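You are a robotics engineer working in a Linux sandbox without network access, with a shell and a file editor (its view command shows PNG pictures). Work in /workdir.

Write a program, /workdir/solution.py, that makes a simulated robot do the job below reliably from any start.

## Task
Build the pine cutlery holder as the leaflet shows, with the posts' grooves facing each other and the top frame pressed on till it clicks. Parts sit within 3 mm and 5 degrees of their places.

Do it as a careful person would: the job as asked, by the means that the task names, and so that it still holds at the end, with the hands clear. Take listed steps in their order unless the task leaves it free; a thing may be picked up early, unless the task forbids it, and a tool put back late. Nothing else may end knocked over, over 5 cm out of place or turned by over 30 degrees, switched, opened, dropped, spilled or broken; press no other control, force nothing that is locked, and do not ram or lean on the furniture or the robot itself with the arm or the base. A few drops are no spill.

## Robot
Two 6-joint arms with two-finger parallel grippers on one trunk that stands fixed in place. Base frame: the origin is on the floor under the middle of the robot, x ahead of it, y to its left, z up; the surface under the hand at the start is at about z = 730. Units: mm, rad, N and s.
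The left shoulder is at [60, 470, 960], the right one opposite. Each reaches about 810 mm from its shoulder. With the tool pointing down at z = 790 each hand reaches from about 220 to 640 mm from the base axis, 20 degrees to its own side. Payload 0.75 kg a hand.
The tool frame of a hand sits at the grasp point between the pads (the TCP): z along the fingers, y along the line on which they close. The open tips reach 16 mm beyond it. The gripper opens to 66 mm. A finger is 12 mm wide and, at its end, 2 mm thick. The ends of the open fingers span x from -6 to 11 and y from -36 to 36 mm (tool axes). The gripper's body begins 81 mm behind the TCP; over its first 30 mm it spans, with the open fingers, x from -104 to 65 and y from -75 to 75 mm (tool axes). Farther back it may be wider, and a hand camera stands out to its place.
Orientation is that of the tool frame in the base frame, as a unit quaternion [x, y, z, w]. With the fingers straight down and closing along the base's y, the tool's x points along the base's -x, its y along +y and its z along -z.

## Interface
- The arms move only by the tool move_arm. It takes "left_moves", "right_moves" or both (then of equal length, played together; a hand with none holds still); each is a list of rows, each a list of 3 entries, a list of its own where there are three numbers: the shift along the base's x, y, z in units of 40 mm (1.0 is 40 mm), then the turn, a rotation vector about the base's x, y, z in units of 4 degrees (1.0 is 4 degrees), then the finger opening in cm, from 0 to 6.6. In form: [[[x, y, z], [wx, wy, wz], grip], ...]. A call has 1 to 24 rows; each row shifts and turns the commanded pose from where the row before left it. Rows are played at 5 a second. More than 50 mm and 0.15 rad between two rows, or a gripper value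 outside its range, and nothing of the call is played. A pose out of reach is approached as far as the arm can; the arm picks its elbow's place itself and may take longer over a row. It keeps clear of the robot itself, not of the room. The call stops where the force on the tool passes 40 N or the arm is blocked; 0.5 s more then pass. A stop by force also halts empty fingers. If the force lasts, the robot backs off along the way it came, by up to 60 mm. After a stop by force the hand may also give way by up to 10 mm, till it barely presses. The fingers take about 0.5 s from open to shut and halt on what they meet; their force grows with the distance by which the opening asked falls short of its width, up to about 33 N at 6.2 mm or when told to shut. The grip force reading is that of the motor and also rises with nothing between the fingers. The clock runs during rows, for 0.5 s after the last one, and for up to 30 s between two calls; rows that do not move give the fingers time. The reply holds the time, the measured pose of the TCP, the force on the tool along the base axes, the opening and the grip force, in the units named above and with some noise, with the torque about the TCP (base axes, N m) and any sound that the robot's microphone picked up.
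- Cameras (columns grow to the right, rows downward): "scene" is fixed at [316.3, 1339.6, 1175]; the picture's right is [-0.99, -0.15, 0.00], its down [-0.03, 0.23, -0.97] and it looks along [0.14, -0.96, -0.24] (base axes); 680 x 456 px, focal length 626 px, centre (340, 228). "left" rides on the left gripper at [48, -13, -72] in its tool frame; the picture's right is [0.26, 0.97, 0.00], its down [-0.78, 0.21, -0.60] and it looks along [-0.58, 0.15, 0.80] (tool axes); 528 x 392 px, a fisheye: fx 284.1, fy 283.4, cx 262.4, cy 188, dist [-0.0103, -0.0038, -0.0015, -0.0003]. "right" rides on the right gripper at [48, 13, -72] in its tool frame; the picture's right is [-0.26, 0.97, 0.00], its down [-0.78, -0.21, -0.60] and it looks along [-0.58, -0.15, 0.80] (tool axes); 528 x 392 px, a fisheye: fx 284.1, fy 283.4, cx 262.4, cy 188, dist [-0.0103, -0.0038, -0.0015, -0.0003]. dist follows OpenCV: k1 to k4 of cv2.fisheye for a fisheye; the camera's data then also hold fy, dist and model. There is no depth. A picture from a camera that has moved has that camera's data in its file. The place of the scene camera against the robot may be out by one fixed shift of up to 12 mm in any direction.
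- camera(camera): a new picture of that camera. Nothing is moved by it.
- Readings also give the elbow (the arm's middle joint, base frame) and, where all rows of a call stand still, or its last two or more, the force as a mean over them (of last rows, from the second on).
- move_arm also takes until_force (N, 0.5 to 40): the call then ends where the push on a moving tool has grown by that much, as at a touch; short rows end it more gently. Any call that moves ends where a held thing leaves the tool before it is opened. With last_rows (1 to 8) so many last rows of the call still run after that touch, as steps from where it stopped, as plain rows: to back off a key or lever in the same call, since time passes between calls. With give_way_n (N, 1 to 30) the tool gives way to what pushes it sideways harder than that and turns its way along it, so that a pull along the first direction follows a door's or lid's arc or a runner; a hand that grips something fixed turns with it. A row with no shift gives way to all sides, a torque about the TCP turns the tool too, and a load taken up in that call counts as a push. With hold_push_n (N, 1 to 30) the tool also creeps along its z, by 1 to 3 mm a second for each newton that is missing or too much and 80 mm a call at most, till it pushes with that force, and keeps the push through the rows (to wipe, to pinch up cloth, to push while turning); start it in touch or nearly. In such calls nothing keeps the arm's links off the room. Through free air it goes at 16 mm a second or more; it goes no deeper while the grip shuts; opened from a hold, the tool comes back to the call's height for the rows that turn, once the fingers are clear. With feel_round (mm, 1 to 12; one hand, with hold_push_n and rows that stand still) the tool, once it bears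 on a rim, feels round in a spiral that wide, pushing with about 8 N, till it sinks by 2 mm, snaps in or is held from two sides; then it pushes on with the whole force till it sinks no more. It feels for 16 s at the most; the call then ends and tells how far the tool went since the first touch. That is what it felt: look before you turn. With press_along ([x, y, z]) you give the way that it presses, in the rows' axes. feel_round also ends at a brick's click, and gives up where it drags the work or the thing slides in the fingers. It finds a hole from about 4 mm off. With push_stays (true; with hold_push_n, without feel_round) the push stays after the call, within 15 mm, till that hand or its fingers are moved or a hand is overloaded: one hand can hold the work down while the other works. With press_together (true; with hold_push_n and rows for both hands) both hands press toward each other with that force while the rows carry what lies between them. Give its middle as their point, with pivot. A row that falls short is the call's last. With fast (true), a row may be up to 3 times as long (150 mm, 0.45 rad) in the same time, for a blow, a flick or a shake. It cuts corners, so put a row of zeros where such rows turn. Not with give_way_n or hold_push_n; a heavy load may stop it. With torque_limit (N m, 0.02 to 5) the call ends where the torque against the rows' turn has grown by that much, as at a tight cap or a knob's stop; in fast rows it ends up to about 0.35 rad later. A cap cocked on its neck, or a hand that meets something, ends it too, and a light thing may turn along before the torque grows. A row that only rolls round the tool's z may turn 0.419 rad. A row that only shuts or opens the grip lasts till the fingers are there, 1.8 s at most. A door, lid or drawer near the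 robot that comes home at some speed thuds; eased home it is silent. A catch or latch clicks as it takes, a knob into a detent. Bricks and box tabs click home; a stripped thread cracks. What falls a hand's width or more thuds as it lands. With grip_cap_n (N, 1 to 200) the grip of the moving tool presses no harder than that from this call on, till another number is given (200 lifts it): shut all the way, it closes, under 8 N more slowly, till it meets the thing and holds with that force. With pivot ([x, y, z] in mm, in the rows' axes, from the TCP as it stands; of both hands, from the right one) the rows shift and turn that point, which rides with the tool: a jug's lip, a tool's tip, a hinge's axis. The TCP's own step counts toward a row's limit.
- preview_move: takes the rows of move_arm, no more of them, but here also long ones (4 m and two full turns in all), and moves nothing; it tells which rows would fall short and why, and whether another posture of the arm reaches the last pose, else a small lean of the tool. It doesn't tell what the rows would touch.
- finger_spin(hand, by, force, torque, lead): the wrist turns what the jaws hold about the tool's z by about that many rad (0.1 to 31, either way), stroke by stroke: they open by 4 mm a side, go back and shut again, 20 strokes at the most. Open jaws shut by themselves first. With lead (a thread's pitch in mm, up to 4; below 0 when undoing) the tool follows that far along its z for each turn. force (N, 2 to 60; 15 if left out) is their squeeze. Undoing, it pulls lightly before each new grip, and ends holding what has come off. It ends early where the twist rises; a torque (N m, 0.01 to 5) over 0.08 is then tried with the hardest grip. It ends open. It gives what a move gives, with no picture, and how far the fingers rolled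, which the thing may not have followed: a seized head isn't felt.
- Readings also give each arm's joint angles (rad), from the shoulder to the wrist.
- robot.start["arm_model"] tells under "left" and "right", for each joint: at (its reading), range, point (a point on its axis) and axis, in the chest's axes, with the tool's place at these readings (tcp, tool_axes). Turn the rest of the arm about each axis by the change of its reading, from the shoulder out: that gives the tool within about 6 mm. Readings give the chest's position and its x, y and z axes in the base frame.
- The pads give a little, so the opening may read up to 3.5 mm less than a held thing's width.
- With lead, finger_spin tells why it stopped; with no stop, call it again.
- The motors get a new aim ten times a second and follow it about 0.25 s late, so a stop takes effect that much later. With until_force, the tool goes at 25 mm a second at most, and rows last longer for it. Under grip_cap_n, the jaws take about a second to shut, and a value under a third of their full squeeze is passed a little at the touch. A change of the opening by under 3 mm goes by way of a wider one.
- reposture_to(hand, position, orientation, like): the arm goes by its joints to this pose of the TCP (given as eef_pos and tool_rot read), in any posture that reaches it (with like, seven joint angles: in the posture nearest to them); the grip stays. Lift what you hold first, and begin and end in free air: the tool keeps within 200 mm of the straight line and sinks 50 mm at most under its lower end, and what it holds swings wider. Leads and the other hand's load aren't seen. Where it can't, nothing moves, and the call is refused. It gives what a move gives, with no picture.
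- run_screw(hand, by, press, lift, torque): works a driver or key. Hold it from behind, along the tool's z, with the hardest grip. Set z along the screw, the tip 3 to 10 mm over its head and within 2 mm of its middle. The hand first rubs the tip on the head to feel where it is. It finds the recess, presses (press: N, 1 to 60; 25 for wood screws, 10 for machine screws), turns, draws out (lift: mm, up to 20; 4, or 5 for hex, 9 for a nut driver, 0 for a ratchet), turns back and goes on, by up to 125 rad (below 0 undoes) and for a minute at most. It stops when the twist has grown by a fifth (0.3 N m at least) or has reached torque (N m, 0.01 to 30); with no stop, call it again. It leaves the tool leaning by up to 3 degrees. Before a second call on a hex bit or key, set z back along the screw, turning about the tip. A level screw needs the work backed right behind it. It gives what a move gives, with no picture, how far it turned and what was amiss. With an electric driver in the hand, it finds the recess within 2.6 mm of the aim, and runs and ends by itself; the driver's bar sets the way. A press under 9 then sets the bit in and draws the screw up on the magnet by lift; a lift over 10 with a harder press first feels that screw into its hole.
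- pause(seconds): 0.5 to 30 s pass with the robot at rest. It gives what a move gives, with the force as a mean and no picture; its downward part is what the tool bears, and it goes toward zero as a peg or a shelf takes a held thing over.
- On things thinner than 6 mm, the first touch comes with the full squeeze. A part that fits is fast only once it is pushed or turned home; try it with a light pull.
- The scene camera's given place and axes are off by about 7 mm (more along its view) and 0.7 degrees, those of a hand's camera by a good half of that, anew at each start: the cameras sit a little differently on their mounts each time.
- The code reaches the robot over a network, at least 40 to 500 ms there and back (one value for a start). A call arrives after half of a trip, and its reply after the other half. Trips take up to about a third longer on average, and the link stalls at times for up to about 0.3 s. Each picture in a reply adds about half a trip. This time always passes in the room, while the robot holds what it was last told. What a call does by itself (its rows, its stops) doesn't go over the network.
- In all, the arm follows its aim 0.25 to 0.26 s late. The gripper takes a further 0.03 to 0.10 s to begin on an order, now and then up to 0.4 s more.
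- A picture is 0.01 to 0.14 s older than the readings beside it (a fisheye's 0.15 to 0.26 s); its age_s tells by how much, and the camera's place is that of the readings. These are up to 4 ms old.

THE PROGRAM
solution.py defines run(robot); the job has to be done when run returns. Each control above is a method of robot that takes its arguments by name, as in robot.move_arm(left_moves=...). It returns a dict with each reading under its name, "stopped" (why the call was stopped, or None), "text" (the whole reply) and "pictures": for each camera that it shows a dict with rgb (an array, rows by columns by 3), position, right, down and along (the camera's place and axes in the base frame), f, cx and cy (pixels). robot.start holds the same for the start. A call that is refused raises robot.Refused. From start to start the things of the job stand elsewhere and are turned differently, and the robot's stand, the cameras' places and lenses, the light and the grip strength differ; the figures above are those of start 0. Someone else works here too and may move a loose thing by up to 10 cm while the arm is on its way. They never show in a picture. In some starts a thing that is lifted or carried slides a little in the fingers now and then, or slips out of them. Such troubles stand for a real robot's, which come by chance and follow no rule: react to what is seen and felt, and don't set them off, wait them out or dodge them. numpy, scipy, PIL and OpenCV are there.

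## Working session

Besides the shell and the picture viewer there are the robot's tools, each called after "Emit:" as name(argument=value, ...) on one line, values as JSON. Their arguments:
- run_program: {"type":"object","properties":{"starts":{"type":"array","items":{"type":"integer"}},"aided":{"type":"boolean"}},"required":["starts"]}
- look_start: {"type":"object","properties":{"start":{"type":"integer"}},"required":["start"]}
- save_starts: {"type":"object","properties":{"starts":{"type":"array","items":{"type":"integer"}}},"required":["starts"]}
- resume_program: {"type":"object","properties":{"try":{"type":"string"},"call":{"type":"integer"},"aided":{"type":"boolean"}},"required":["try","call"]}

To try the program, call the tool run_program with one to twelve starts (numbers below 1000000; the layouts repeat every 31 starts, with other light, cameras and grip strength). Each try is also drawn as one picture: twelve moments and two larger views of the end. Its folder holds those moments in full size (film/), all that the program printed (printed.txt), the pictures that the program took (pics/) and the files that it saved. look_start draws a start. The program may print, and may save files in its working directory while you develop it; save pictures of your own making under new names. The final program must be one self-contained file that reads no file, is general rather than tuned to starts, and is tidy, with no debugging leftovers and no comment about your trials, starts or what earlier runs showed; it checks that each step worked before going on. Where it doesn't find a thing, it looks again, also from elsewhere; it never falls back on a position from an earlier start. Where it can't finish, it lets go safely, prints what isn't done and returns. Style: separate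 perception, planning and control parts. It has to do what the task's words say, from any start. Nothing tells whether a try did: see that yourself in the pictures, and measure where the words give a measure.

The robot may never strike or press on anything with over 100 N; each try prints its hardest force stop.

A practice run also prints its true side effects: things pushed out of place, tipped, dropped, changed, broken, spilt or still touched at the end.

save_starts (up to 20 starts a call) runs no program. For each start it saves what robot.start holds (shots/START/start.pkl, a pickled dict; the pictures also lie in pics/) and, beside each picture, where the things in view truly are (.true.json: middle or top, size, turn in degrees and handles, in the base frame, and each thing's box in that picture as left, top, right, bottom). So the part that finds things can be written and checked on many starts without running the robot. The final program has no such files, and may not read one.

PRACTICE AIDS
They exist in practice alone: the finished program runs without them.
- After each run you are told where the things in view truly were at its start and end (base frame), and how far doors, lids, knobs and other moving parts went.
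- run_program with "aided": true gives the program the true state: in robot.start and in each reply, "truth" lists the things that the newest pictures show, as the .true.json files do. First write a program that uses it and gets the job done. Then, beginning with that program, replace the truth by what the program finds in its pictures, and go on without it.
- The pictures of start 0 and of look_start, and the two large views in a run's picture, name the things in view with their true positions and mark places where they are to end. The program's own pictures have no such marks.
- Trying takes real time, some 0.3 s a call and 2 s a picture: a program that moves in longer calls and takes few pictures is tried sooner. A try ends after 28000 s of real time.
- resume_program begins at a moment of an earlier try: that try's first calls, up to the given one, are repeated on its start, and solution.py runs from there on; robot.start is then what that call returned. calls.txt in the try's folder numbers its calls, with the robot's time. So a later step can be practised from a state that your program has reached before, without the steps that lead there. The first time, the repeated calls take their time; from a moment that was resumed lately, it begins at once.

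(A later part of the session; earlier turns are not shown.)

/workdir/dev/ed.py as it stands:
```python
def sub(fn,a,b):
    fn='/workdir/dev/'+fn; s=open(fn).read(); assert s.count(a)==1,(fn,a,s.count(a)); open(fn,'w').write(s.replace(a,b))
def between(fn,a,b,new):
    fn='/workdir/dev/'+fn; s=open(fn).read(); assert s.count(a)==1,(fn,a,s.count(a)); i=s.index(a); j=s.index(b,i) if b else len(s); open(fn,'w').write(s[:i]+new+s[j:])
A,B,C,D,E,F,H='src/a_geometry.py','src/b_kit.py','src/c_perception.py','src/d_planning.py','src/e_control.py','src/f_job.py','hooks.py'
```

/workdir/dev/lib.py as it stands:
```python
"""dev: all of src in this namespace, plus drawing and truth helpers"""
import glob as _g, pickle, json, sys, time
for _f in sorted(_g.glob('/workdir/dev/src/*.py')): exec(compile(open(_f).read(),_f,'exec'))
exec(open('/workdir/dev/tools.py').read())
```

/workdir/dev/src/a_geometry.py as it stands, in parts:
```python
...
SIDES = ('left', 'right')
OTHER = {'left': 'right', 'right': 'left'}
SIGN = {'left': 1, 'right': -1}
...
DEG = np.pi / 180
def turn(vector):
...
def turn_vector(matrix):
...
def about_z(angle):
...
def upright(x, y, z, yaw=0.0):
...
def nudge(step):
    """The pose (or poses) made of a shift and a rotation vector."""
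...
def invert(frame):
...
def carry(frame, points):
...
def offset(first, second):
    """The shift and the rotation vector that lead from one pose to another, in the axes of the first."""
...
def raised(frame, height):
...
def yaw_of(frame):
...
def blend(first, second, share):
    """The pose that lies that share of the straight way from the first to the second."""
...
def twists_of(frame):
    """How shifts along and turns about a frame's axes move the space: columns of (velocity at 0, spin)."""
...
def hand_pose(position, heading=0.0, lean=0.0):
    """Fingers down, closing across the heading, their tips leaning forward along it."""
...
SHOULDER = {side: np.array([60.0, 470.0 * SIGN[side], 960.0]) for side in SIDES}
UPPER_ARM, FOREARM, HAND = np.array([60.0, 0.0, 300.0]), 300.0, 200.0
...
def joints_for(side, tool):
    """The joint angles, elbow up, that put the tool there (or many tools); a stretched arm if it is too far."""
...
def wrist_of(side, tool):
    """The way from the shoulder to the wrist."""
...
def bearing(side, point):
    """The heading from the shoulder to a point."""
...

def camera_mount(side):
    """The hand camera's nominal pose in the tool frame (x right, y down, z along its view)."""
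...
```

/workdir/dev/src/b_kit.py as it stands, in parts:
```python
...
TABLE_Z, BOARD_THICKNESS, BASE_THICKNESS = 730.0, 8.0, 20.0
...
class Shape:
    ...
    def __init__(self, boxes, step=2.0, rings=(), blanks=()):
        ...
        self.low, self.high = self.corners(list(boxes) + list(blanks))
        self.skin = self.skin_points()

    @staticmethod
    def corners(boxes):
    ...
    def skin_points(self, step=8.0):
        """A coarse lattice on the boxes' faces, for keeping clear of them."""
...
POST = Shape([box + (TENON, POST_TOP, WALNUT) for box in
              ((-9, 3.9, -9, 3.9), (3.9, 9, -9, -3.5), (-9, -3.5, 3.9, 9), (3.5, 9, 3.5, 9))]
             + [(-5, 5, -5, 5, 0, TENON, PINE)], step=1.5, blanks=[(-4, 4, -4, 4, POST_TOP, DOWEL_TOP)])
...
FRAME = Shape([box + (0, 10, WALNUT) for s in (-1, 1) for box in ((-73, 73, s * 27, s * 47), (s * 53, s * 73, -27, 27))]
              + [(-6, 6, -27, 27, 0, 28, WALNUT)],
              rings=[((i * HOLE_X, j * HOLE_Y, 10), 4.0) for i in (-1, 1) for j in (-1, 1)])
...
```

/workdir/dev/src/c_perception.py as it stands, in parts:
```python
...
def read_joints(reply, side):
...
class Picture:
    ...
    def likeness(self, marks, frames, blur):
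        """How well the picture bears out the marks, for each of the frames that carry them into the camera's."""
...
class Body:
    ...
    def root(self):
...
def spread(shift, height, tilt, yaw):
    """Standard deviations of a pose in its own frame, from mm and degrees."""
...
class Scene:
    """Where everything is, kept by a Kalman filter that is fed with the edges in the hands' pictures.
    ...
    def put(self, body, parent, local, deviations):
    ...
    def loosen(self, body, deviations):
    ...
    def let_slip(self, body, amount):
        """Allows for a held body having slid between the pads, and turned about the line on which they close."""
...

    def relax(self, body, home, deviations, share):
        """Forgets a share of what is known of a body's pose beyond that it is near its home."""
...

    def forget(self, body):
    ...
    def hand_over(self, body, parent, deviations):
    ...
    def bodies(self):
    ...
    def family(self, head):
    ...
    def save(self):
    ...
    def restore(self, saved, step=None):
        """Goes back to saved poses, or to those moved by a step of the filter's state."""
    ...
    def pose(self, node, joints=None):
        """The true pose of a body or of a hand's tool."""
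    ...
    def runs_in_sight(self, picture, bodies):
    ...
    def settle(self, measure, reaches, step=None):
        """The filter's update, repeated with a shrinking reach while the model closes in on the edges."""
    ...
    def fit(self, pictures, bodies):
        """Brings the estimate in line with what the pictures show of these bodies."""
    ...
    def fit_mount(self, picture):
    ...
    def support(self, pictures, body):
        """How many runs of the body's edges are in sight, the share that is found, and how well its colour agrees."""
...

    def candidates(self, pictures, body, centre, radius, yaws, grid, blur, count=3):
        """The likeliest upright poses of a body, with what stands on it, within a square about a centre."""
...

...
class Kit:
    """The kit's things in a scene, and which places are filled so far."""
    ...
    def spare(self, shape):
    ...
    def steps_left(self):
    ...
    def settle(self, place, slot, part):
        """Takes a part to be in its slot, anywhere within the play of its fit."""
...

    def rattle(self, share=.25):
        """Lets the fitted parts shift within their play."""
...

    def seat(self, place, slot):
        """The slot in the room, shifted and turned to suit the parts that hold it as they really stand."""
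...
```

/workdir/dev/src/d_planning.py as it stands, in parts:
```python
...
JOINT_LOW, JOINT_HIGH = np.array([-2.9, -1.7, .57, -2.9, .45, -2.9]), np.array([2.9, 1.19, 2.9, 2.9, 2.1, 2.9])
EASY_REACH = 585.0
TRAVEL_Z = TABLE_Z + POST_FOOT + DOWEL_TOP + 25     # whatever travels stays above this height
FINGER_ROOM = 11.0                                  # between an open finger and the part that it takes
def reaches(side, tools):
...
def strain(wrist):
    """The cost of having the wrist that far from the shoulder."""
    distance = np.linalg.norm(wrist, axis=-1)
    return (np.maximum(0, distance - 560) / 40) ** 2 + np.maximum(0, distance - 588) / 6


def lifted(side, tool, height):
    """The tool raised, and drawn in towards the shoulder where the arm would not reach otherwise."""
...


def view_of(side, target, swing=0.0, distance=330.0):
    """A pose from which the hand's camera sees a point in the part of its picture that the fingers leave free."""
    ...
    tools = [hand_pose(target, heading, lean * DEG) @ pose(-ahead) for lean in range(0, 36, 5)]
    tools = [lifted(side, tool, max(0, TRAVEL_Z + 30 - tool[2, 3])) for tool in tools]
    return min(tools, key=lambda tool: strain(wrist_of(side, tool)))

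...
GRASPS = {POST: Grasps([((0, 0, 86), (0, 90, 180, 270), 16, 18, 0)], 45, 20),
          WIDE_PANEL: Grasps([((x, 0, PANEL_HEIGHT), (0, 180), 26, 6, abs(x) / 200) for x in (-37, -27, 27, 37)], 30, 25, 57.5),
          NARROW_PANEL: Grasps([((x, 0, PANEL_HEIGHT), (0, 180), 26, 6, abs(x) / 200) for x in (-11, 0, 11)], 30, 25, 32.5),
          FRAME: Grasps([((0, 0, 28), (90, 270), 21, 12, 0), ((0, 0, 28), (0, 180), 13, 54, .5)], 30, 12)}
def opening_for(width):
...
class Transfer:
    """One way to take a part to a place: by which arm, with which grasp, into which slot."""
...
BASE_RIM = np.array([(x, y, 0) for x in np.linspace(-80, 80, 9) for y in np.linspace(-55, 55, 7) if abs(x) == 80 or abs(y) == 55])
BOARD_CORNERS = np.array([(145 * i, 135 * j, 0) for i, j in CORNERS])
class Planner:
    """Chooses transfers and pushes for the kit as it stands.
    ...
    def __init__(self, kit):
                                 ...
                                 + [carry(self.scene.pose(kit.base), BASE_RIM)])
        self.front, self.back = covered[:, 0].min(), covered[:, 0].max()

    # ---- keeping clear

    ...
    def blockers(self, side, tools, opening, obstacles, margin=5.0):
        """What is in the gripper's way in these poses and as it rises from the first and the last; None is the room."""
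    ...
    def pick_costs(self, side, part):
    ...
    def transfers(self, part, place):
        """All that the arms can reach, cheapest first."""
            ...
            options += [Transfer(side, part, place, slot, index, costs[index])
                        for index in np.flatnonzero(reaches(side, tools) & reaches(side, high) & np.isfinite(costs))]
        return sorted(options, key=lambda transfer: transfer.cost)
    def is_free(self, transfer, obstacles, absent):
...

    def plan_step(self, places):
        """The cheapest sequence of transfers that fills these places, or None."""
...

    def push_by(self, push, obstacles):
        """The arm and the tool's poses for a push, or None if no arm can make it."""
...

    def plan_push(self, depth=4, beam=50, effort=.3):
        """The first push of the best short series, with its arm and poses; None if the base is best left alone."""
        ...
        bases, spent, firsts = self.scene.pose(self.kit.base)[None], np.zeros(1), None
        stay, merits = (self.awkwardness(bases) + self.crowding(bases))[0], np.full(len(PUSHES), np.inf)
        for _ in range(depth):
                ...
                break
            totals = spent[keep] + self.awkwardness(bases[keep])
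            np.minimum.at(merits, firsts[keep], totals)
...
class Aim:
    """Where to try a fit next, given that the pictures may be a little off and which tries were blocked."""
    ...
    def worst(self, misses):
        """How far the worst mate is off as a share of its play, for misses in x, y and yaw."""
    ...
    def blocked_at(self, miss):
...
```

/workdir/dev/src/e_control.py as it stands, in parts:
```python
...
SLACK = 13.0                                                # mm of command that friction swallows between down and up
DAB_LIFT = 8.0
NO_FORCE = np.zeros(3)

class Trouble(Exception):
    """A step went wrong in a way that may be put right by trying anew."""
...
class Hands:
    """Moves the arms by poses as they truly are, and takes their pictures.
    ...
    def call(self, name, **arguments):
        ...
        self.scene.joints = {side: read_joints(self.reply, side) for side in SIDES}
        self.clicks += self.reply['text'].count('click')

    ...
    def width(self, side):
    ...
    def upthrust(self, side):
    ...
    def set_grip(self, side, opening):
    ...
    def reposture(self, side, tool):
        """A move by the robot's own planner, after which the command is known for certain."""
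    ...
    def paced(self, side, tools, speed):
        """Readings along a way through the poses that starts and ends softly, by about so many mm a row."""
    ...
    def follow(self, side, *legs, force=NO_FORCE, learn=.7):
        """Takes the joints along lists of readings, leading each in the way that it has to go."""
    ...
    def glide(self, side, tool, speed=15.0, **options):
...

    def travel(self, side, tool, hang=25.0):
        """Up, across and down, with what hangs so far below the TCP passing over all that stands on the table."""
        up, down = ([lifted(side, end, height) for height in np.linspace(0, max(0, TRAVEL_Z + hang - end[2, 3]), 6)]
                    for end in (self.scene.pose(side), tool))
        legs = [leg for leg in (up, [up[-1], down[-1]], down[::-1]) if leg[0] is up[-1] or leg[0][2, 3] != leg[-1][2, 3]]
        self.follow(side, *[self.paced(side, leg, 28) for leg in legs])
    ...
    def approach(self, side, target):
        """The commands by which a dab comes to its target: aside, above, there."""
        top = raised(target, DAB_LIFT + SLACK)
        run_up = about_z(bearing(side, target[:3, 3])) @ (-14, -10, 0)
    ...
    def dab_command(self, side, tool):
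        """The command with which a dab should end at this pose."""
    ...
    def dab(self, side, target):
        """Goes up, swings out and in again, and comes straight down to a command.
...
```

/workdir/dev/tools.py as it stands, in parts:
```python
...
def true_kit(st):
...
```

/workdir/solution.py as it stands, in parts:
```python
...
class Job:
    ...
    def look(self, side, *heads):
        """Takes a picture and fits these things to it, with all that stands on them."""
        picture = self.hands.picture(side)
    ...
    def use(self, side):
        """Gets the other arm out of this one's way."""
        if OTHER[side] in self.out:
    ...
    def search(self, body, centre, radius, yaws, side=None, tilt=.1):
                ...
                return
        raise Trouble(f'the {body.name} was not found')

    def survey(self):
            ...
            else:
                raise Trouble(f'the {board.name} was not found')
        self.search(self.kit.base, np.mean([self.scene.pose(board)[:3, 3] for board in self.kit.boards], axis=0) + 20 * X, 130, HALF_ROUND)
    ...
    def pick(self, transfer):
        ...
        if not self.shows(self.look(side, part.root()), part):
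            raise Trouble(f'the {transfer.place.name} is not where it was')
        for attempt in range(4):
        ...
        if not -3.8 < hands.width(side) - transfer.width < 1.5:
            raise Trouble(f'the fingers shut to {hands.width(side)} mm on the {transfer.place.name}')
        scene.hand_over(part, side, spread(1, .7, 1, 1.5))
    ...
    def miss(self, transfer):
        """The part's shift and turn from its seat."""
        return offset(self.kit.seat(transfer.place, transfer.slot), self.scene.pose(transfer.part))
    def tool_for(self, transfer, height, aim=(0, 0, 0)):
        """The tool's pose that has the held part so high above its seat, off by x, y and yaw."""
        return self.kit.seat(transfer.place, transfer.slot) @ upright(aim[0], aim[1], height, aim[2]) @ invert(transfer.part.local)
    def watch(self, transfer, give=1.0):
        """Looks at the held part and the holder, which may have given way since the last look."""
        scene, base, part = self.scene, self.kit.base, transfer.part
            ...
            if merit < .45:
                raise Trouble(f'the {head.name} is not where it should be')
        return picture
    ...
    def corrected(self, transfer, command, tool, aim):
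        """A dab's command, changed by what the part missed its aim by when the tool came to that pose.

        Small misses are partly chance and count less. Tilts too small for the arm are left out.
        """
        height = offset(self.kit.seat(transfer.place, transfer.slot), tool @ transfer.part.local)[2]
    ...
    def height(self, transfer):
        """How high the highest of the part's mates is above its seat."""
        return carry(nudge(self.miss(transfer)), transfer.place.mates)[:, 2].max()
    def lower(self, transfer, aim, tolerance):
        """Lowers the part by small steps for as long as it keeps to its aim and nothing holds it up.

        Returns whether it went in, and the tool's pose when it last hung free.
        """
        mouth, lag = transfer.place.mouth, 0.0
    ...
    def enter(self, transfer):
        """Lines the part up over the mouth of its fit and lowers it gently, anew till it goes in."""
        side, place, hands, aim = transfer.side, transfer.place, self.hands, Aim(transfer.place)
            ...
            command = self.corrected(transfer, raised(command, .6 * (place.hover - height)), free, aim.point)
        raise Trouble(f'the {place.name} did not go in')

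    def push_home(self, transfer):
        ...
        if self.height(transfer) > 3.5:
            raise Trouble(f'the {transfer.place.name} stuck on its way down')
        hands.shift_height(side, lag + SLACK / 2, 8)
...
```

```bash
cd /workdir/dev; cp -r src /tmp/src_bak1; python - <<'EOF'
from ed import *
# ---------------- perception
between(C,"    def candidates(self","\n\nPLAY = ",'''    def candidates(self, picture, body, centre, radius, yaws, count=4):
        """The likeliest upright poses of a body, with what stands on it, within a square about a centre."""
        self.put(body, None, pose(), np.ones(6))
        marks = self.marks(picture, self.family(body), pose(), 120, only_in_sight=False)
        grid, to_camera = body.shape.size / 11, invert(self.pose(self.cameras[picture.side], picture.joints))
        steps = np.arange(-radius, radius + 1, grid)
        frames = np.array([[upright(0, 0, centre[2], yaw)] for yaw in yaws]).repeat(len(steps) ** 2, axis=1)
        frames[..., :2, 3] = np.array(list(itertools.product(steps, steps))) + centre[:2]
        merits = np.concatenate([picture.likeness(marks, to_camera @ batch, round(grid / 3)) for batch in frames])
        frames, best = np.concatenate(frames), []
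        for _ in range(count):
            best.append(frames[merits.argmax()])
            alike = np.abs(frames[:, :2, 0] @ best[-1][:2, 0]) > np.cos(25 * DEG)
            merits[alike & (np.linalg.norm(frames[:, :2, 3] - best[-1][:2, 3], axis=1) < 3 * grid)] = -np.inf
        return best

    def locate(self, picture, body, centre, radius, yaws):
        """Searches for a body that stands about level near the centre. Tells whether the picture bears it out."""
        saved, outcomes = self.save(), []
        tilt = 2.5 if body.shape is FRAME else .1
        for candidate in self.candidates(picture, body, centre, radius, yaws):
            self.restore(saved)
            self.put(body, None, candidate, spread(body.shape.size / 18, .2 + tilt, tilt, 5))
            self.fit([picture], self.family(body))
            runs, edges, tint = np.array([self.support([picture], member) for member in self.family(body)]).T
            merit = runs @ (edges + tint) / max(runs.sum(), 70)
            if merit > 1.3:
                outcomes.append((merit + self.support([picture], body)[1], self.save()))
        self.restore(max(outcomes, key=lambda outcome: outcome[0], default=(0, saved))[1])
        return bool(outcomes)
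''')
sub(B,"        self.skin = self.skin_points()\n","        self.skin = self.skin_points()\n        self.size = np.linalg.norm(self.skin[:, :2], axis=1).max()\n")
sub(C,"""    def rattle(self""","""    def unsettle(self, part):
        self.filled = {place: other for place, other in self.filled.items() if other is not part}

    def rattle(self""")
# ---------------- planning
between(D,"    def plan_step(self","    def push_by(self",'''    def plan_transfer(self):
        """The first of the cheapest sequence of transfers for the leaflet's present step, or None."""
        places = self.kit.steps_left()[0]
        parts, obstacles = self.kit.spare(places[0].shape), self.obstacles(places)
        options = {pair: self.transfers(*pair) for pair in itertools.product(parts, places)}

        @functools.cache
        def finish(taken, empty):
            outcomes = [(HOPELESS * len(empty) * (1 + .1 * len(empty)), None)]
            for part, place in [(part, place) for part, place in options if part not in taken and place in empty]:
                absent = taken | empty | {part}
                transfer = next((option for option in options[part, place] if self.is_free(option, obstacles, absent)), None)
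                if transfer:
                    far = np.linalg.norm(carry(self.scene.pose(self.kit.base), transfer.slot[:3, 3]) - SHOULDER[transfer.side])
                    cost = capped(transfer.cost) * (1 + .1 * len(empty)) - 3e-4 * far * len(empty)
                    outcomes.append((cost + finish(taken | {part}, empty - {place})[0], transfer))
            return min(outcomes, key=lambda outcome: outcome[0])

        return finish(frozenset(), frozenset(places))[1]

    # ---- bringing the base within reach

    def awkwardness(self, bases, rest):
        """For each pose of the base, about what the next transfer would cost, and a share of those after it."""
        total = np.zeros(len(bases))
        for number, places in enumerate(self.kit.steps_left()):
            parts = self.kit.spare(places[0].shape)
            costs = np.full((len(parts), len(places), len(bases)), np.inf)
            for side in SIDES if parts else ():
                picks = np.array([self.pick_costs(side, part) for part in parts])
                useful = picks.min(0) < min(picks.min(1).max() + 3, HOPELESS)
                for k, slot in [(k, slot) for k, place in enumerate(places) for slot in place.slots if useful.any()]:
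                    tools = raised(slot, places[k].hover) @ GRASPS[places[k].shape].tools[useful]
                    wrists = carry(bases, tools[:, :3, 3] - HAND * tools[:, :3, 2]) - SHOULDER[side]
                    backward = ((tools[:, :3, 0] @ bases[:, :2, :3].transpose(0, 2, 1)) * wrists[..., :2]).sum(2) > 350
                    costs[:, k] = np.minimum(costs[:, k], (picks[:, None, useful] + strain(wrists) + 9 * backward).min(2))
            orders = np.array(list(itertools.permutations(range(len(parts)), len(places))))
            if len(orders):
                chosen = capped(costs)[orders, np.arange(len(places))]
                total += (.12 * chosen.sum(1) if number else rest * chosen.sum(1) + (1 - rest) * chosen.min(1)).min(0)
        for count, dead_end in self.dead_ends:
            if count == len(self.kit.filled):
                total += HOPELESS * (np.linalg.norm(carry(bases, BASE_RIM) - carry(dead_end, BASE_RIM), axis=2).max(1) < 25)
        return total

    def shun(self):
        """Notes that the next part cannot be fitted with the base where it is."""
        self.dead_ends.append((len(self.kit.filled), self.scene.pose(self.kit.base)))

    def crowding(self, bases):
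        """The cost of the base coming near a board or the ends of the room."""
        rims = carry(bases, BASE_RIM)
        gaps = [(np.abs(carry(invert(self.scene.pose(board)), rims)[..., :2]) - BOARD_CORNERS[2, :2]).max(2).min(1) - 7
                for board in self.kit.boards] + [rims[..., 0].min(1) - self.front, self.back - rims[..., 0].max(1)]
        return .01 * (np.minimum(gaps, 0) ** 2).sum(0)

    def slides(self, count=300, effort=.8):
        """The ways along which the base could slide to better poses, and what each would gain."""
        base = self.scene.pose(self.kit.base)
        steps = np.array(list(itertools.product(range(-180, 181, 12), range(-96, 97, 8), range(-168, 169, 12))), float)

        def moved(steps):
            bases = np.tile(base, steps.shape[:-1] + (1, 1))
            bases[..., :3, :3] = about_z(steps[..., 2] * DEG) @ base[:3, :3]
            bases[..., :2, 3] += steps[..., :2]
            return bases

        steps = steps[self.crowding(moved(steps)) < 1]
        gains = (self.awkwardness(base[None], .5) - self.awkwardness(moved(steps), .5) - self.crowding(moved(steps))
                 - effort - np.abs(steps) @ (.001, .001, .004))
        best = np.argsort(-gains)[:(gains > 0).sum()]
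        best = best[np.unique((len(best) * np.linspace(0, 1, count, endpoint=False) ** 3).astype(int))] if len(best) else best
        shares = np.linspace(0, 1, 9)[:, None]
        bulges = np.outer((0, -15, 15, -30, 30), Y)[:, None] * 4 * shares * (1 - shares)
        ways = moved(steps[best, None, None] * shares + bulges)
        squeezes = self.crowding(ways.reshape(-1, 4, 4)).reshape(ways.shape[:3]).max(2) - self.crowding(base[None]).round(1)
        return ways[np.arange(len(best)), np.maximum(squeezes, 0).argmin(1)], gains[best] - 3 * np.maximum(squeezes.min(1), 0)

    def plan_slide(self):
        """A fitted part to slide the base by, as a transfer to its own place, and the base's way; or None."""
        ways, gains = self.slides()
        ways, gains, options = ways[gains > 0], gains[gains > 0], []
        cloud, owners = obstacles = self.obstacles()
        aside = np.isin(owners, self.scene.family(self.kit.base), invert=True)
        for side, (place, part) in itertools.product(SIDES, self.kit.filled.items() if len(ways) else ()):
            picks = self.pick_costs(side, part) + .5 * (part.shape is POST)
            for index in np.flatnonzero(picks < 6):
                handle = Transfer(side, part, place, self.kit.slots[part], index, picks[index])
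                tools = ways @ handle.slot @ handle.grasp
                steady = np.abs(np.diff(joints_for(side, tools), axis=1)).max((1, 2)) < 1
                merits = (gains - .15 * (handle.cost + strain(wrist_of(side, tools)).max(1))) * steady * reaches(side, raised(tools, 20)).all(1)
                options += [(merits[k], handle, ways[k]) for k in np.argsort(-merits)[:3] if merits[k] > 0]
        for _, handle, way in sorted(options, key=lambda option: -option[0]):
            if self.is_free(handle, obstacles, {handle.part}) and not self.blockers(
                    handle.side, way @ handle.slot @ handle.grasp, opening_for(handle.width), (cloud[aside], owners[aside]), 10):
                return handle, way
        return None

''')
sub(D,"effort=.3):","effort=.4):")
sub(D,"(self.awkwardness(bases) + self.crowding(bases))[0]","(self.awkwardness(bases, .1) + self.crowding(bases))[0]")
sub(D,"self.awkwardness(bases[keep])","self.awkwardness(bases[keep], .1)")
sub(D,"        self.front, self.back = covered[:, 0].min(), covered[:, 0].max()\n","        self.front, self.back = covered[:, 0].min(), covered[:, 0].max()\n        self.dead_ends = []\n")
sub(D,"def lifted(side","""def capped(cost):
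    \"\"\"A cost that grows ever more slowly, up to that of what cannot be done.\"\"\"
    return HOPELESS - HOPELESS / (1 + cost / HOPELESS)


def lifted(side""")
sub(D,"EASY_REACH = 585.0\n","EASY_REACH, HOPELESS = 585.0, 12.0\nDAB_LIFT = 26.0                                     # how far the command goes up between two tries at a fit\n")
sub(D,"reaches(side, tools) & reaches(side, high) & np.isfinite(costs)","reaches(side, tools) & reaches(side, raised(high, DAB_LIFT - 10)) & np.isfinite(costs)")
sub(D,"    return (np.maximum(0, distance - 560) / 40) ** 2 + np.maximum(0, distance - 588) / 6","    return (np.maximum(0, distance - 560) / 40) ** 2 + np.maximum(0, distance - 586) / 3")
sub(D,"def view_of(side, target, swing=0.0, distance=330.0):","def view_of(side, target, swing, distance, hang):")
sub(D,"TRAVEL_Z + 30 - tool[2, 3]","TRAVEL_Z + hang - tool[2, 3]")
# ---------------- control
sub(E,"DAB_LIFT = 8.0\n","")
sub(E,"raised(target, DAB_LIFT + SLACK)","raised(target, DAB_LIFT)")
sub(E,"self.reply['text'].count('click')","'snap' in self.reply['text'] or 'click' in self.reply['text']")
sub(E,"""    def travel(self, side, tool, hang=25.0):
        \"\"\"Up, across and down, with what hangs so far below the TCP passing over all that stands on the table.\"\"\"
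""","""    def hang(self, side):
        \"\"\"How far below the TCP the fingers or what they hold may reach.\"\"\"
        return max([25.0] + [self.scene.pose(side)[2, 3] - carry(self.scene.pose(body), body.shape.skin)[:, 2].min()
                             for body in self.scene.bodies() if body.parent == side])

    def rise(self, side):
        tool = self.scene.pose(side)
        self.follow(side, self.paced(side, self.way_up(side, tool), 8))

    def way_up(self, side, tool):
        \"\"\"Poses from this one up to where the hand and its load pass over all that stands on the table.\"\"\"
        return [lifted(side, tool, height) for height in np.linspace(0, max(0, TRAVEL_Z + self.hang(side) - tool[2, 3]), 6)]

    def travel(self, side, tool):
""")
between(E,"        up, down = ([lifted","        legs = [leg","        up, down = self.way_up(side, self.scene.pose(side)), self.way_up(side, tool)\n")
EOF
cat > src/f_job.py <<'EOF'
# ======================================================================================
# The job
# ======================================================================================

PARKED = {side: hand_pose((250, 470 * SIGN[side], 1080)) for side in SIDES}
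OUTLOOKS = [(400, 270), (300, 180), (500, 180), (300, 400), (500, 400), (400, -270)]
ALL_ROUND, HALF_ROUND = np.arange(-180, 180, 10) * DEG, np.arange(-90, 90, 10) * DEG
MOST_SETBACKS = 14


class Job:
    def __init__(self, robot):
        self.scene = Scene({side: read_joints(robot.start, side) for side in SIDES})
        self.hands, self.kit = Hands(robot, self.scene), Kit(self.scene)
        self.planner, self.out, self.held = None, set(SIDES), None

    # ---- looking

    def look(self, side, *heads):
        """Takes a picture and fits these things to it, with all that stands on them."""
        picture = self.hands.picture(side)
        self.scene.fit([picture], [body for head in heads for body in self.scene.family(head)])
        return picture

    def shows(self, picture, body, fewest=12):
        """Whether the picture bears out the body; None if too little of it should be in sight."""
        runs, edges, tint = self.scene.support([picture], body)
        return None if runs < fewest else bool(edges > .45 and edges + min(tint, .7) > 1.05)

    def use(self, side):
        """Gets the other arm out of this one's way."""
        if OTHER[side] in self.out:
            self.hands.travel(OTHER[side], PARKED[OTHER[side]])
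        self.out = {side}

    def view(self, side, point, swing, distance):
        """A picture of a point from above, to which nothing is fitted yet."""
        self.use(side)
        self.hands.travel(side, view_of(side, point, swing, distance, self.hands.hang(side)))
        if not (self.held and self.held.side == side):
            self.hands.set_grip(side, 66)
        return self.hands.picture(side)

    def search(self, body, centre, radius, yaws, side=None):
        """Finds a thing near a point, looking from several sides if need be."""
        first, last_seen = side or nearer_side(centre), body.local
        for side, swing, farther in ((first, 0, 0), (first, 35, 40), (first, -35, 40), (OTHER[first], 0, 40), (first, 0, 120)):
            self.scene.forget(body)
            picture = self.view(side, centre, swing * DEG, 200 + radius + body.shape.size + farther)
            self.scene.fit([picture], [member for board in self.kit.boards for member in self.scene.family(board)])
            if self.scene.locate(picture, body, centre, radius, yaws):
                return picture
        self.scene.put(body, None, last_seen, spread(5, .2, .1, 3))
        raise Trouble(f'the {body.name} was not found')

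    def find_board(self, board, sign):
        self.scene.forget(board)
        for x, y in OUTLOOKS:
            centre = np.array([x, sign * y, TABLE_Z])
            side = nearer_side(centre)
            picture = self.view(side, centre, -bearing(side, centre), 480)
            self.scene.fit_mount(picture)
            if self.scene.locate(picture, board, centre, 180, ALL_ROUND):
                return self.search(board, board.local[:3, 3], 108, yaw_of(board.local) + HALF_ROUND[7:12])
        raise Trouble(f'the {board.name} was not found')

    def survey(self):
        kit = self.kit
        for side in sorted(SIDES, key=lambda side: -SIGN[side] * self.scene.pose(side)[1, 3]):
            self.hands.reposture(side, PARKED[side])
        self.out = set()
        self.find_board(kit.boards[1], -1)
        self.search(kit.frame, carry(kit.boards[1].local, np.array([80, 20, BOARD_THICKNESS])), 120, HALF_ROUND)
        self.find_board(kit.boards[0], 1)
        self.search(kit.base, np.mean([board.local[:3, 3] for board in kit.boards], axis=0) + 20 * X, 130, HALF_ROUND)
        self.planner = Planner(kit)

    def take_stock(self):
        """Finds all loose things anew, near where they were last seen."""
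        for body in (*self.kit.boards, self.kit.frame, self.kit.base):
            if body.parent is None:
                self.search(body, body.local[:3, 3], 120, yaw_of(body.local) + HALF_ROUND)

    # ---- bringing the base within reach

    def push_base(self, push, side, tools):
        base, hands = self.kit.base, self.hands
        planned = self.scene.pose(base)
        self.use(side)
        hands.set_grip(side, 0)
        hands.travel(side, raised(tools[0], 40))
        if self.shows(self.look(side, base, *self.kit.boards), base) is False:
            raise Trouble('the base is not where it was')
        tools = self.scene.pose(base) @ invert(planned) @ tools
        hands.glide(side, tools[0], 8)
        way = tools[-1][:3, 3] - tools[0][:3, 3]
        hands.follow(side, hands.paced(side, tools, 6), force=way / np.linalg.norm(way), learn=0)
        hands.glide(side, pose(-8 * way / np.linalg.norm(way) + 4 * Z) @ self.scene.pose(side), learn=0)
        expected = self.scene.pose(base) @ push.motion[-1]
        self.search(base, expected[:3, 3], 54, yaw_of(expected) + HALF_ROUND[5:14], side)

    def slide_base(self, handle, way):
        """Slides the base along a way by one of its parts, then sets that part straight in its fit again."""
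        side, base, hands, scene = handle.side, self.kit.base, self.hands, self.scene
        self.pick(handle, 3)
        hold = invert(scene.pose(base)) @ scene.pose(side)
        way = way @ [blend(invert(way[0]) @ scene.pose(base), pose(), share) for share in np.linspace(0, 1, len(way))]
        hands.follow(side, hands.paced(side, way @ hold, 8), learn=0)
        moved = scene.pose(side) @ invert(hold)
        scene.put(base, None, upright(*moved[:2, 3], base.local[2, 3], yaw_of(moved)), spread(1.5, .3, .1, .5))
        scene.let_swing(base, handle.slot[:3, 3], 6 * DEG if handle.part.shape is POST else 1.5 * DEG)
        self.watch(handle, give=4)
        for _ in range(4):
            if np.abs(self.miss(handle)[3:]).max() < 1.2 * DEG:
                break
            hands.glide(side, self.tool_for(handle, 4), 5, learn=0)
            self.watch(handle, give=4)
        self.push_home(handle)
        self.release(handle)

    # ---- taking a part to its place

    def pick(self, transfer, lift):
        side, part, hands, scene = transfer.side, transfer.part, self.hands, self.scene
        grasp = lambda: scene.pose(part) @ transfer.grasp
        self.use(side)
        hands.grip[side] = opening_for(transfer.width)
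        hands.travel(side, lifted(side, grasp(), 60))
        if not self.shows(self.look(side, part.root()), part):
            raise Trouble(f'the {transfer.place.name} is not where it was')
        for attempt in range(4):
            hands.glide(side, grasp(), 9)
            self.look(side, part.root())
            if np.abs(offset(grasp(), scene.pose(side)) / (2.5, 1.2, 3, DEG, 2 * DEG, DEG)).max() < 1:
                break
        hands.set_grip(side, 0)
        if not -3.8 < hands.width(side) - transfer.width < 2.5:
            raise Trouble(f'the fingers shut to {hands.width(side)} mm on the {transfer.place.name}')
        self.held = transfer
        self.kit.unsettle(part)
        scene.hand_over(part, side, spread(1, .7, 1, 1.5))
        hands.glide(side, raised(scene.pose(side), lift), 5, learn=0)
        self.look(side, part)

    def miss(self, transfer):
        """The part's shift and turn from its seat."""
        return offset(self.kit.seat(transfer.place, transfer.slot), self.scene.pose(transfer.part))

    def height(self, transfer):
        """How high the highest of the part's mates is above its seat."""
        return carry(nudge(self.miss(transfer)), transfer.place.mates)[:, 2].max()

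    def tool_for(self, transfer, height, aim=(0, 0, 0)):
        """The tool's pose that has the held part so high above its seat, off by x, y and yaw."""
        return self.kit.seat(transfer.place, transfer.slot) @ upright(aim[0], aim[1], height, aim[2]) @ invert(transfer.part.local)

    def watch(self, transfer, give=1.0):
        """Looks at the held part and the holder, which may have given way since the last look."""
        scene, base, part = self.scene, self.kit.base, transfer.part
        self.kit.rattle()
        picture = self.hands.picture(transfer.side)
        before, outcomes = scene.save(), []
        shaded = part.shape is FRAME and self.height(transfer) < 25
        heads = [head for head in (part, base)[:2 - shaded] if scene.runs_in_sight(picture, scene.family(head)) >= 20]
        for amount in (give, 8, 30):
            scene.restore(before)
            scene.let_slip(part, amount)
            scene.loosen(base, min(amount, 8) * spread(.4, 0, 0, .3) * (.2 if shaded else 1))
            scene.fit([picture], scene.family(base) + [part])
            merits = [scene.merit([picture], scene.family(head)) for head in heads]
            outcomes.append((sum(merits) - .04 * len(outcomes), merits, scene.save()))
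            if min(merits, default=1) > .68:
                break
        _, merits, outcome = max(outcomes, key=lambda outcome: outcome[0])
        scene.restore(outcome)
        for head, merit in zip(heads, merits):
            if merit < .42:
                raise Trouble(f'the {head.name} is not where it should be')
        return picture

    def carry_over(self, transfer):
        side, place = transfer.side, transfer.place
        self.use(side)
        self.hands.travel(side, lifted(side, self.tool_for(transfer, place.hover), 22))
        self.watch(transfer, give=4)
        self.hands.glide(side, self.tool_for(transfer, place.hover + 2), 6)
        self.watch(transfer)

    def corrected(self, transfer, command, tool, aim):
        """A dab's command, changed by what the part missed its aim by when the tool came to that pose.

        Small misses are partly chance and count less. Tilts too small for the arm are left out.
        """
        height = offset(self.kit.seat(transfer.place, transfer.slot), tool @ transfer.part.local)[2]
        goal = self.tool_for(transfer, height, aim)
        foot, wanted = (carry(frame, transfer.part.local[:3, 3]) for frame in (tool, goal))
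        spin = turn_vector(goal[:3, :3] @ tool[:3, :3].T)
        spin *= np.clip(np.abs(spin) / DEG, .5, 1) * (np.abs(spin) > (.7 * DEG, .7 * DEG, 0))
        shift = np.clip(np.linalg.norm(wanted - foot) / 3, .5, .9) * (wanted - foot) - np.cross(spin, foot - tool[:3, 3])
        return pose(command[:3, 3] + shift, turn(spin) @ command[:3, :3])

    def lower(self, transfer, aim, tolerance):
        """Lowers the part by small steps for as long as it keeps to its aim and nothing holds it up.

        Returns whether it went in, and the tool's pose when it last hung free.
        """
        mouth, lag = transfer.place.mouth, 0.0
        free, tried = self.scene.pose(transfer.side), self.miss(transfer)[[0, 1, 5]]
        while (above := self.height(transfer) - mouth) > -3.5:
            if lag > 1.9:
                aim.blocked_at(tried)
                return False, free
            if above > .7 and lag < 1:
                free, tried = self.scene.pose(transfer.side), self.miss(transfer)[[0, 1, 5]]
                if aim.worst(tried - aim.point) > tolerance + .12 * max(above - 3, 0):
                    return False, free
            step = np.clip(above - 2.5, 2, 9)
            self.hands.shift_height(transfer.side, -step)
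            self.watch(transfer)
            lag = max(0, lag + min(step, 2) - (above + mouth - self.height(transfer)) - .2)
        return True, free

    def enter(self, transfer):
        """Lines the part up over the mouth of its fit and lowers it gently, anew till it goes in."""
        side, place, hands, aim = transfer.side, transfer.place, self.hands, Aim(transfer.place)
        command, misses = hands.dab_command(side, self.tool_for(transfer, place.hover)), 0
        for _ in range(45):
            hands.dab(side, command)
            if not misses:
                self.watch(transfer)
            height, blocked = self.miss(transfer)[2], aim.blocked
            entered, free = self.lower(transfer, aim, .7 + .04 * misses)
            if entered:
                return
            misses = misses + 1 if aim.blocked == blocked else 0
            command = self.corrected(transfer, raised(command, .4 * (place.hover - height)), free, aim.point)
        raise Trouble(f'the {place.name} did not go in')

    def push_home(self, transfer):
        """Pushes the part down its fit, keeping it on its line, till it bears on something; the frame till it clicks."""
        side, hands = transfer.side, self.hands
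        free, pressed, stride = hands.upthrust(side), 0.0, 8
        silent = lambda: transfer.part.shape is FRAME and not hands.clicks
        while pressed < 11 + 12 * silent() and (pressed < 1.5 or hands.upthrust(side) - free < 6 + 12 * silent()):
            height, (x, y, *_) = self.height(transfer), self.miss(transfer)
            step = min(stride, max(height, 0) + 3.5)
            aside = self.kit.seat(transfer.place, transfer.slot)[:3, :3] @ np.clip((-.7 * x, -.7 * y, 0), -1.5, 1.5)
            hands.shift_height(side, -step, aside=aside * (height > 8))
            self.watch(transfer, give=2)
            sank = height - self.height(transfer)
            pressed = pressed + step - sank if sank < .4 * step or height - sank < 1 else 0.0
            free, stride = min(free, hands.upthrust(side)), 4 if pressed else min(stride + 6, 20)
        if self.height(transfer) > 3 or silent():
            raise Trouble(f'the {transfer.place.name} stuck on its way down')
        hands.shift_height(side, min(pressed, 8) + SLACK / 2, 8)

    def release(self, transfer):
        side, part = transfer.side, transfer.part
        self.hands.set_grip(side, opening_for(transfer.width))
        self.held = None
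        self.kit.settle(transfer.place, transfer.slot, part)
        self.hands.glide(side, lifted(side, self.scene.pose(side), 55), 10, learn=0)
        self.scene.loosen(self.kit.base, spread(1, 0, 0, .7))
        if self.shows(self.look(side, self.kit.base), part) is False:
            raise Trouble(f'the {transfer.place.name} does not stand in its place')

    def fit_part(self, transfer):
        if not self.held:
            self.pick(transfer, GRASPS[transfer.part.shape].lift_out)
        self.carry_over(transfer)
        self.hands.clicks = 0
        self.enter(transfer)
        self.push_home(transfer)
        self.release(transfer)

    # ---- the whole

    def advance(self):
        """Fits the next part, after moving the base if that makes it much easier."""
        planner = self.planner
        for _ in range(0 if self.held else 8):
            if not self.kit.filled and (push := planner.plan_push()):
                self.push_base(*push)
            elif self.kit.filled and (slide := planner.plan_slide()):
                self.slide_base(*slide)
            else:
                break
        transfer = self.held or planner.plan_transfer()
        if not transfer:
            planner.shun()
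            raise Trouble(f'no arm can fit the {self.kit.steps_left()[0][0].name}')
        self.fit_part(transfer)

    def recover(self):
        """Takes the hands out of the work and looks at everything anew."""
        hands = self.hands
        for side in self.out:
            if not (self.held and self.held.side == side) and hands.grip[side] == 0 and hands.width(side) > 1.5:
                hands.set_grip(side, opening_for(hands.width(side)))
            hands.rise(side)
        self.take_stock()

    def build(self):
        for setbacks in range(MOST_SETBACKS):
            try:
                if not self.planner:
                    self.survey()
                elif setbacks:
                    self.recover()
                while self.kit.steps_left():
                    self.advance()
                break
            except Trouble as trouble:
                print(f'Setback: {trouble}.')
        for side in self.out:
            self.hands.travel(side, PARKED[side])


def run(robot):
    Job(robot).build()
EOF
python - <<'EOF'
from ed import *
sub(A,"def camera_mount(side):","""def nearer_side(point):
    return min(SIDES, key=lambda side: np.linalg.norm(point - SHOULDER[side]))


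def camera_mount(side):""")
sub(C,"    def relax(self","""    def let_swing(self, body, pivot, angle):
        \"\"\"Allows for a body having turned on the table about a point of its own.\"\"\"
        motion = twists_of(pose(pivot))[:, 5] * angle
        self.covariance[body.slot, body.slot] += np.outer(motion, motion)

    def relax(self""")
EOF
cat > t21.py <<'EOF'
from lib import *
rng=np.random.default_rng(int(sys.argv[1]))
fb=lambda b:f'({b[0,3]:.0f},{b[1,3]:.0f},{yaw_of(b)/DEG:.0f})'
for st in (map(int,sys.argv[2:]) if sys.argv[2:] else range(31)):
    S,K=true_kit(st); P=Planner(K); t=time.time(); s=f'{st:2d} '; fails=0; worst=0
    while K.steps_left() and fails<3:
        for n in range(8):
            if not K.filled and (r:=P.plan_push()):
                push,side,tools=r; m=push.motion[-1]
                K.base.local=K.base.local@upright(*(m[:2,3]*rng.normal(.9,.1)+rng.normal(0,2,2)),0,yaw_of(m)*rng.normal(1,.2)+rng.normal(0,.04)); s+=f'P{side[0]}{lean_of(tools[0])} '
            elif K.filled and (r:=P.plan_slide()):
                h,way=r; sl=upright(*h.slot[:3,3]); K.base.local=way[-1]@sl@upright(*rng.normal(0,1.5,2),0,rng.choice([-1,1])*(.12 if h.part.shape is POST else .02))@invert(sl); s+=f'[S{h.side[0]}{lean_of(h.grasp)}{h.place.name[0]}{fb(way[-1])}] '
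            else: break
        x=P.plan_transfer()
        if not x: s+='NONE '; P.shun(); fails+=1; continue
        s+=f'{x.place.name[0]}{x.side[0]}{lean_of(x.grasp)} '; K.settle(x.place,x.slot,x.part); worst=max(worst,x.cost)
    print(s,f'worst {worst:.1f} ({time.time()-t:.0f}s)',flush=True)
EOF
export OMP_NUM_THREADS=1; (python t21.py 0 $(seq 0 15) > /tmp/p1.txt 2>&1 &  python t21.py 0 $(seq 16 30) > /tmp/p2.txt 2>&1; wait); cat /tmp/p1.txt /tmp/p2.txt | cut -c1-220
```

```text
 0 Pl10 cl5 cl10 cl0 cl0 wl0 wl0 [Sl0w(383,37,93)] er5 el30 dr-15 tr15  worst 4.3 (6s)
 1 Pr10 Pr0 cl10 cl15 cr15 cr30 [Sr0c(369,-85,86)] wl10 wl25 er0 er-5 dr-5 tr0  worst 2.4 (6s)
 2 cl5 [Sl5c(344,-19,-7)] cl0 cl10 cr20 wl0 wl5 er0 er-5 dr0 tr0  worst 0.9 (4s)
 3 cl5 [Sl-5c(289,28,-89)] cl0 cl5 cl0 wl0 wl0 er-5 [Sr0e(298,24,-34)] er5 dr0 tr0  worst 0.2 (7s)
 4 cl0 cl0 cl0 cl0 wl0 wl0 er0 [Sl0e(283,-10,-176)] er0 dr-5 tr0  worst 0.3 (5s)
 5 Pr10 cl15 cl30 cr35 cr20 [Sr0c(406,-73,172)] wl15 [Sr0w(422,-97,-73)] wl30 er5 er-5 dr-5 tr0  worst 2.9 (4s)
 6 Pr30 Pr20 Pr20 cl0 cl15 [Sr0c(371,-69,103)] cl5 cl0 wl10 wl15 er0 er-5 dr-5 tr0  worst 1.4 (7s)
 7 Pr40 Pl30 cl0 [Sl0c(347,20,112)] cl10 cl10 cl0 wl0 wl0 er0 [Sr0e(358,-50,119)] er0 dr-5 tr0  worst 0.4 (8s)
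 8 Pr30 Pr10 Pr10 cl5 [Sl-5c(464,15,-21)] cl5 [Sr15c(457,-19,104)] cl0 cl15 [Sr0c(449,2,109)] wl5 wl10 er5 [Sr0w(476,-62,164)] er5 dr5 tr10  worst 0.8 (8s)
 9 cl5 cl0 [Sl0c(312,-19,-6)] cl5 cl0 wl0 [Sl0w(314,-21,-11)] wl5 er0 er-5 dr-5 tr0  worst 0.6 (5s)
10 cl10 [Sr0c(250,-55,-4)] cl5 cl5 cr0 wl0 wl15 er-5 er0 dr-5 tr0  worst 1.8 (2s)
11 cl0 cl0 cl15 cl15 wl0 wl0 er5 [Sr5e(295,6,129)] er5 dr0 tr0  worst 0.5 (4s)
12 cl5 cl0 cl0 cl0 wl0 wl0 [Sl0w(314,21,173)] er0 er5 dr0 tr0  worst 0.4 (6s)
13 Pr20 Pr20 Pr-10 cl5 cl10 [Sr10c(404,-58,151)] cl0 cl15 [Sr0c(387,-61,86)] wl5 wl25 er-5 er5 dr-5 tr0  worst 2.6 (8s)
14 Pl30 Pl30 cl0 cl5 cl0 cl15 wl0 [Sl0w(388,43,-177)] wl5 er5 el25 dr-15 tr15  worst 1.7 (4s)
15 Pr0 cl5 [Sr0c(304,7,2)] cl5 cl0 cl0 wl0 wl0 er-5 er5 dr0 tr0  worst 0.5 (5s)
16 Pr20 Pr10 cl5 cl15 [Sr5c(401,-61,-21)] cl0 cl10 wl10 NONE [Sr0c(407,-88,-28)] NONE [Sr0w(422,-102,-21)] [Sr0w(420,-110,-23)] NONE  worst 0.9 (9s)
17 Pl20 Pl20 Pl10 Pl20 Pl10 Pl30 Pl20 Pl20 cl35 [Sl35c(467,52,-33)] cl0 cl15 cl25 wl0 wl5 [Sl0w(465,43,-26)] er25 er30 dr30 tr25  worst 3.5 (12s)
18 Pl10 cl0 cl0 cl10 cl0 wl0 wl0 er0 [Sl0e(321,-30,-2)] er0 dr-5 tr0  worst 0.4 (4s)
19 Pl10 Pl20 Pl10 cl0 cl0 cl20 cl25 wl5 wl5 [Sl0w(475,53,-37)] er30 [Sl0e(439,48,-86)] er-15 [Sl0e(476,57,-39)] dr30 tr30  worst 3.8 (7s)
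20 cl0 cl0 cl0 cl10 wl0 wl0 er5 el10 dr-10 tr10  worst 1.1 (4s)
21 Pr0 Pr30 Pr0 Pr30 Pr0 Pr40 cl15 [Sr-5c(453,-88,-60)] cl15 cl15 cr40 wl25 [Sr0c(454,-57,175)] wl25 er0 [Sr0e(448,-144,-178)] er5 dr0 tr0  worst 3.4 (10s)
22 Pr0 cl5 cl5 cl0 cr10 wl0 [Sr0w(301,-50,-84)] wl0 er0 er-5 dr-5 tr0  worst 0.4 (5s)
23 Pr0 Pr10 cl0 cl10 cl0 cr15 wl0 wl10 er0 er-5 dr-5 tr0  worst 1.1 (4s)
24 Pr40 Pr20 cl20 [Sl25c(442,21,167)] cl0 [Sr10c(456,-19,-80)] [Sr0c(429,-13,-75)] cl0 cl0 wl5 wl20 er5 [Sr-5w(469,-43,-20)] er5 dr10 tr10  worst 2.2 (8s)
25 Pl30 cl0 cl10 cl0 cl25 wl0 wl5 er0 er5 dr0 tr0  worst 1.3 (4s)
26 cl0 [Sl0c(275,8,93)] cl0 cl5 cl0 wl0 wl0 er-5 er-10 dr0 tr0  worst 0.8 (4s)
27 Pr10 cl10 [Sr0c(330,-87,-83)] cl5 cl0 cr-5 wl5 wl10 er-5 er-5 dr-5 tr0  worst 0.9 (6s)
28 Pr0 cl5 cl10 cr5 cr20 [Sr0c(282,-86,-93)] wl5 wl10 er-5 er-5 dr-5 tr-5  worst 1.0 (5s)
29 cl5 [Sl-5c(285,0,86)] cl5 cl0 cl10 wl0 wl0 er-5 er-10 dr-5 tr0  worst 0.7 (4s)
30 cl5 [Sr0c(355,-21,163)] cl0 cl10 cr20 wl0 wl10 er0 er5 dr0 tr0  worst 1.4 (5s)
```

```bash
cd /workdir/dev; wc -l src/*.py; cat > t29.py <<'EOF'
from lib import *
fb=lambda b:f'({b[0,3]:.0f},{b[1,3]:.0f},{yaw_of(b)/DEG:.0f})'
def state(st,base,n):
    S,K=true_kit(st); P=Planner(K); K.base.local=upright(base[0],base[1],730,base[2]*DEG)
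    for k in range(n):
        x=P.plan_transfer(); K.settle(x.place,x.slot,x.part)
    return S,K,P
for st,base,n in((0,(440,100,98),6),(5,(430,-100,158),1),(19,(475,53,-37),6)):
    S,K,P=state(st,base,n); ways,g=P.slides(); print(st,'front',round(P.front),round(P.back),'stay',P.awkwardness(K.base.local[None],.5),len(g),[(fb(w[-1]),round(x,1)) for w,x in zip(ways[:8],g)])
    r=P.plan_slide(); print('  ',r and (r[0].side,r[0].place.name,lean_of(r[0].grasp),fb(r[1][-1])))
EOF
python t29.py
```

```text
  169 src/a_geometry.py
  197 src/b_kit.py
  476 src/c_perception.py
  353 src/d_planning.py
  175 src/e_control.py
  320 src/f_job.py
 1690 total
0 front 314 614 stay [3.99] 229 [('(380,36,98)', np.float64(1.9)), ('(392,36,98)', np.float64(1.8)), ('(380,44,98)', np.float64(1.8)), ('(380,36,86)', np.float64(1.7)), ('(404,36,98)', np.float64(1.7)), ('(392,44,98)', np.float64(1.7)), ('(380,44,86)', np.float64(1.7)), ('(380,52,98)', np.float64(1.7))]
   ('left', 'wide panel', 0, '(380,36,98)')
5 front 320 613 stay [3.63] 57 [('(382,-92,-82)', np.float64(-5.1)), ('(394,-92,-82)', np.float64(-1.2)), ('(382,-92,-94)', np.float64(-7.6)), ('(382,-100,-82)', np.float64(-5.9)), ('(394,-100,-82)', np.float64(-2.2)), ('(406,-92,-82)', np.float64(-0.6)), ('(394,-84,-82)', np.float64(-3.9)), ('(382,-84,-94)', np.float64(-10.3))]
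   None
19 front 370 663 stay [3.28] 0 []
   None
```

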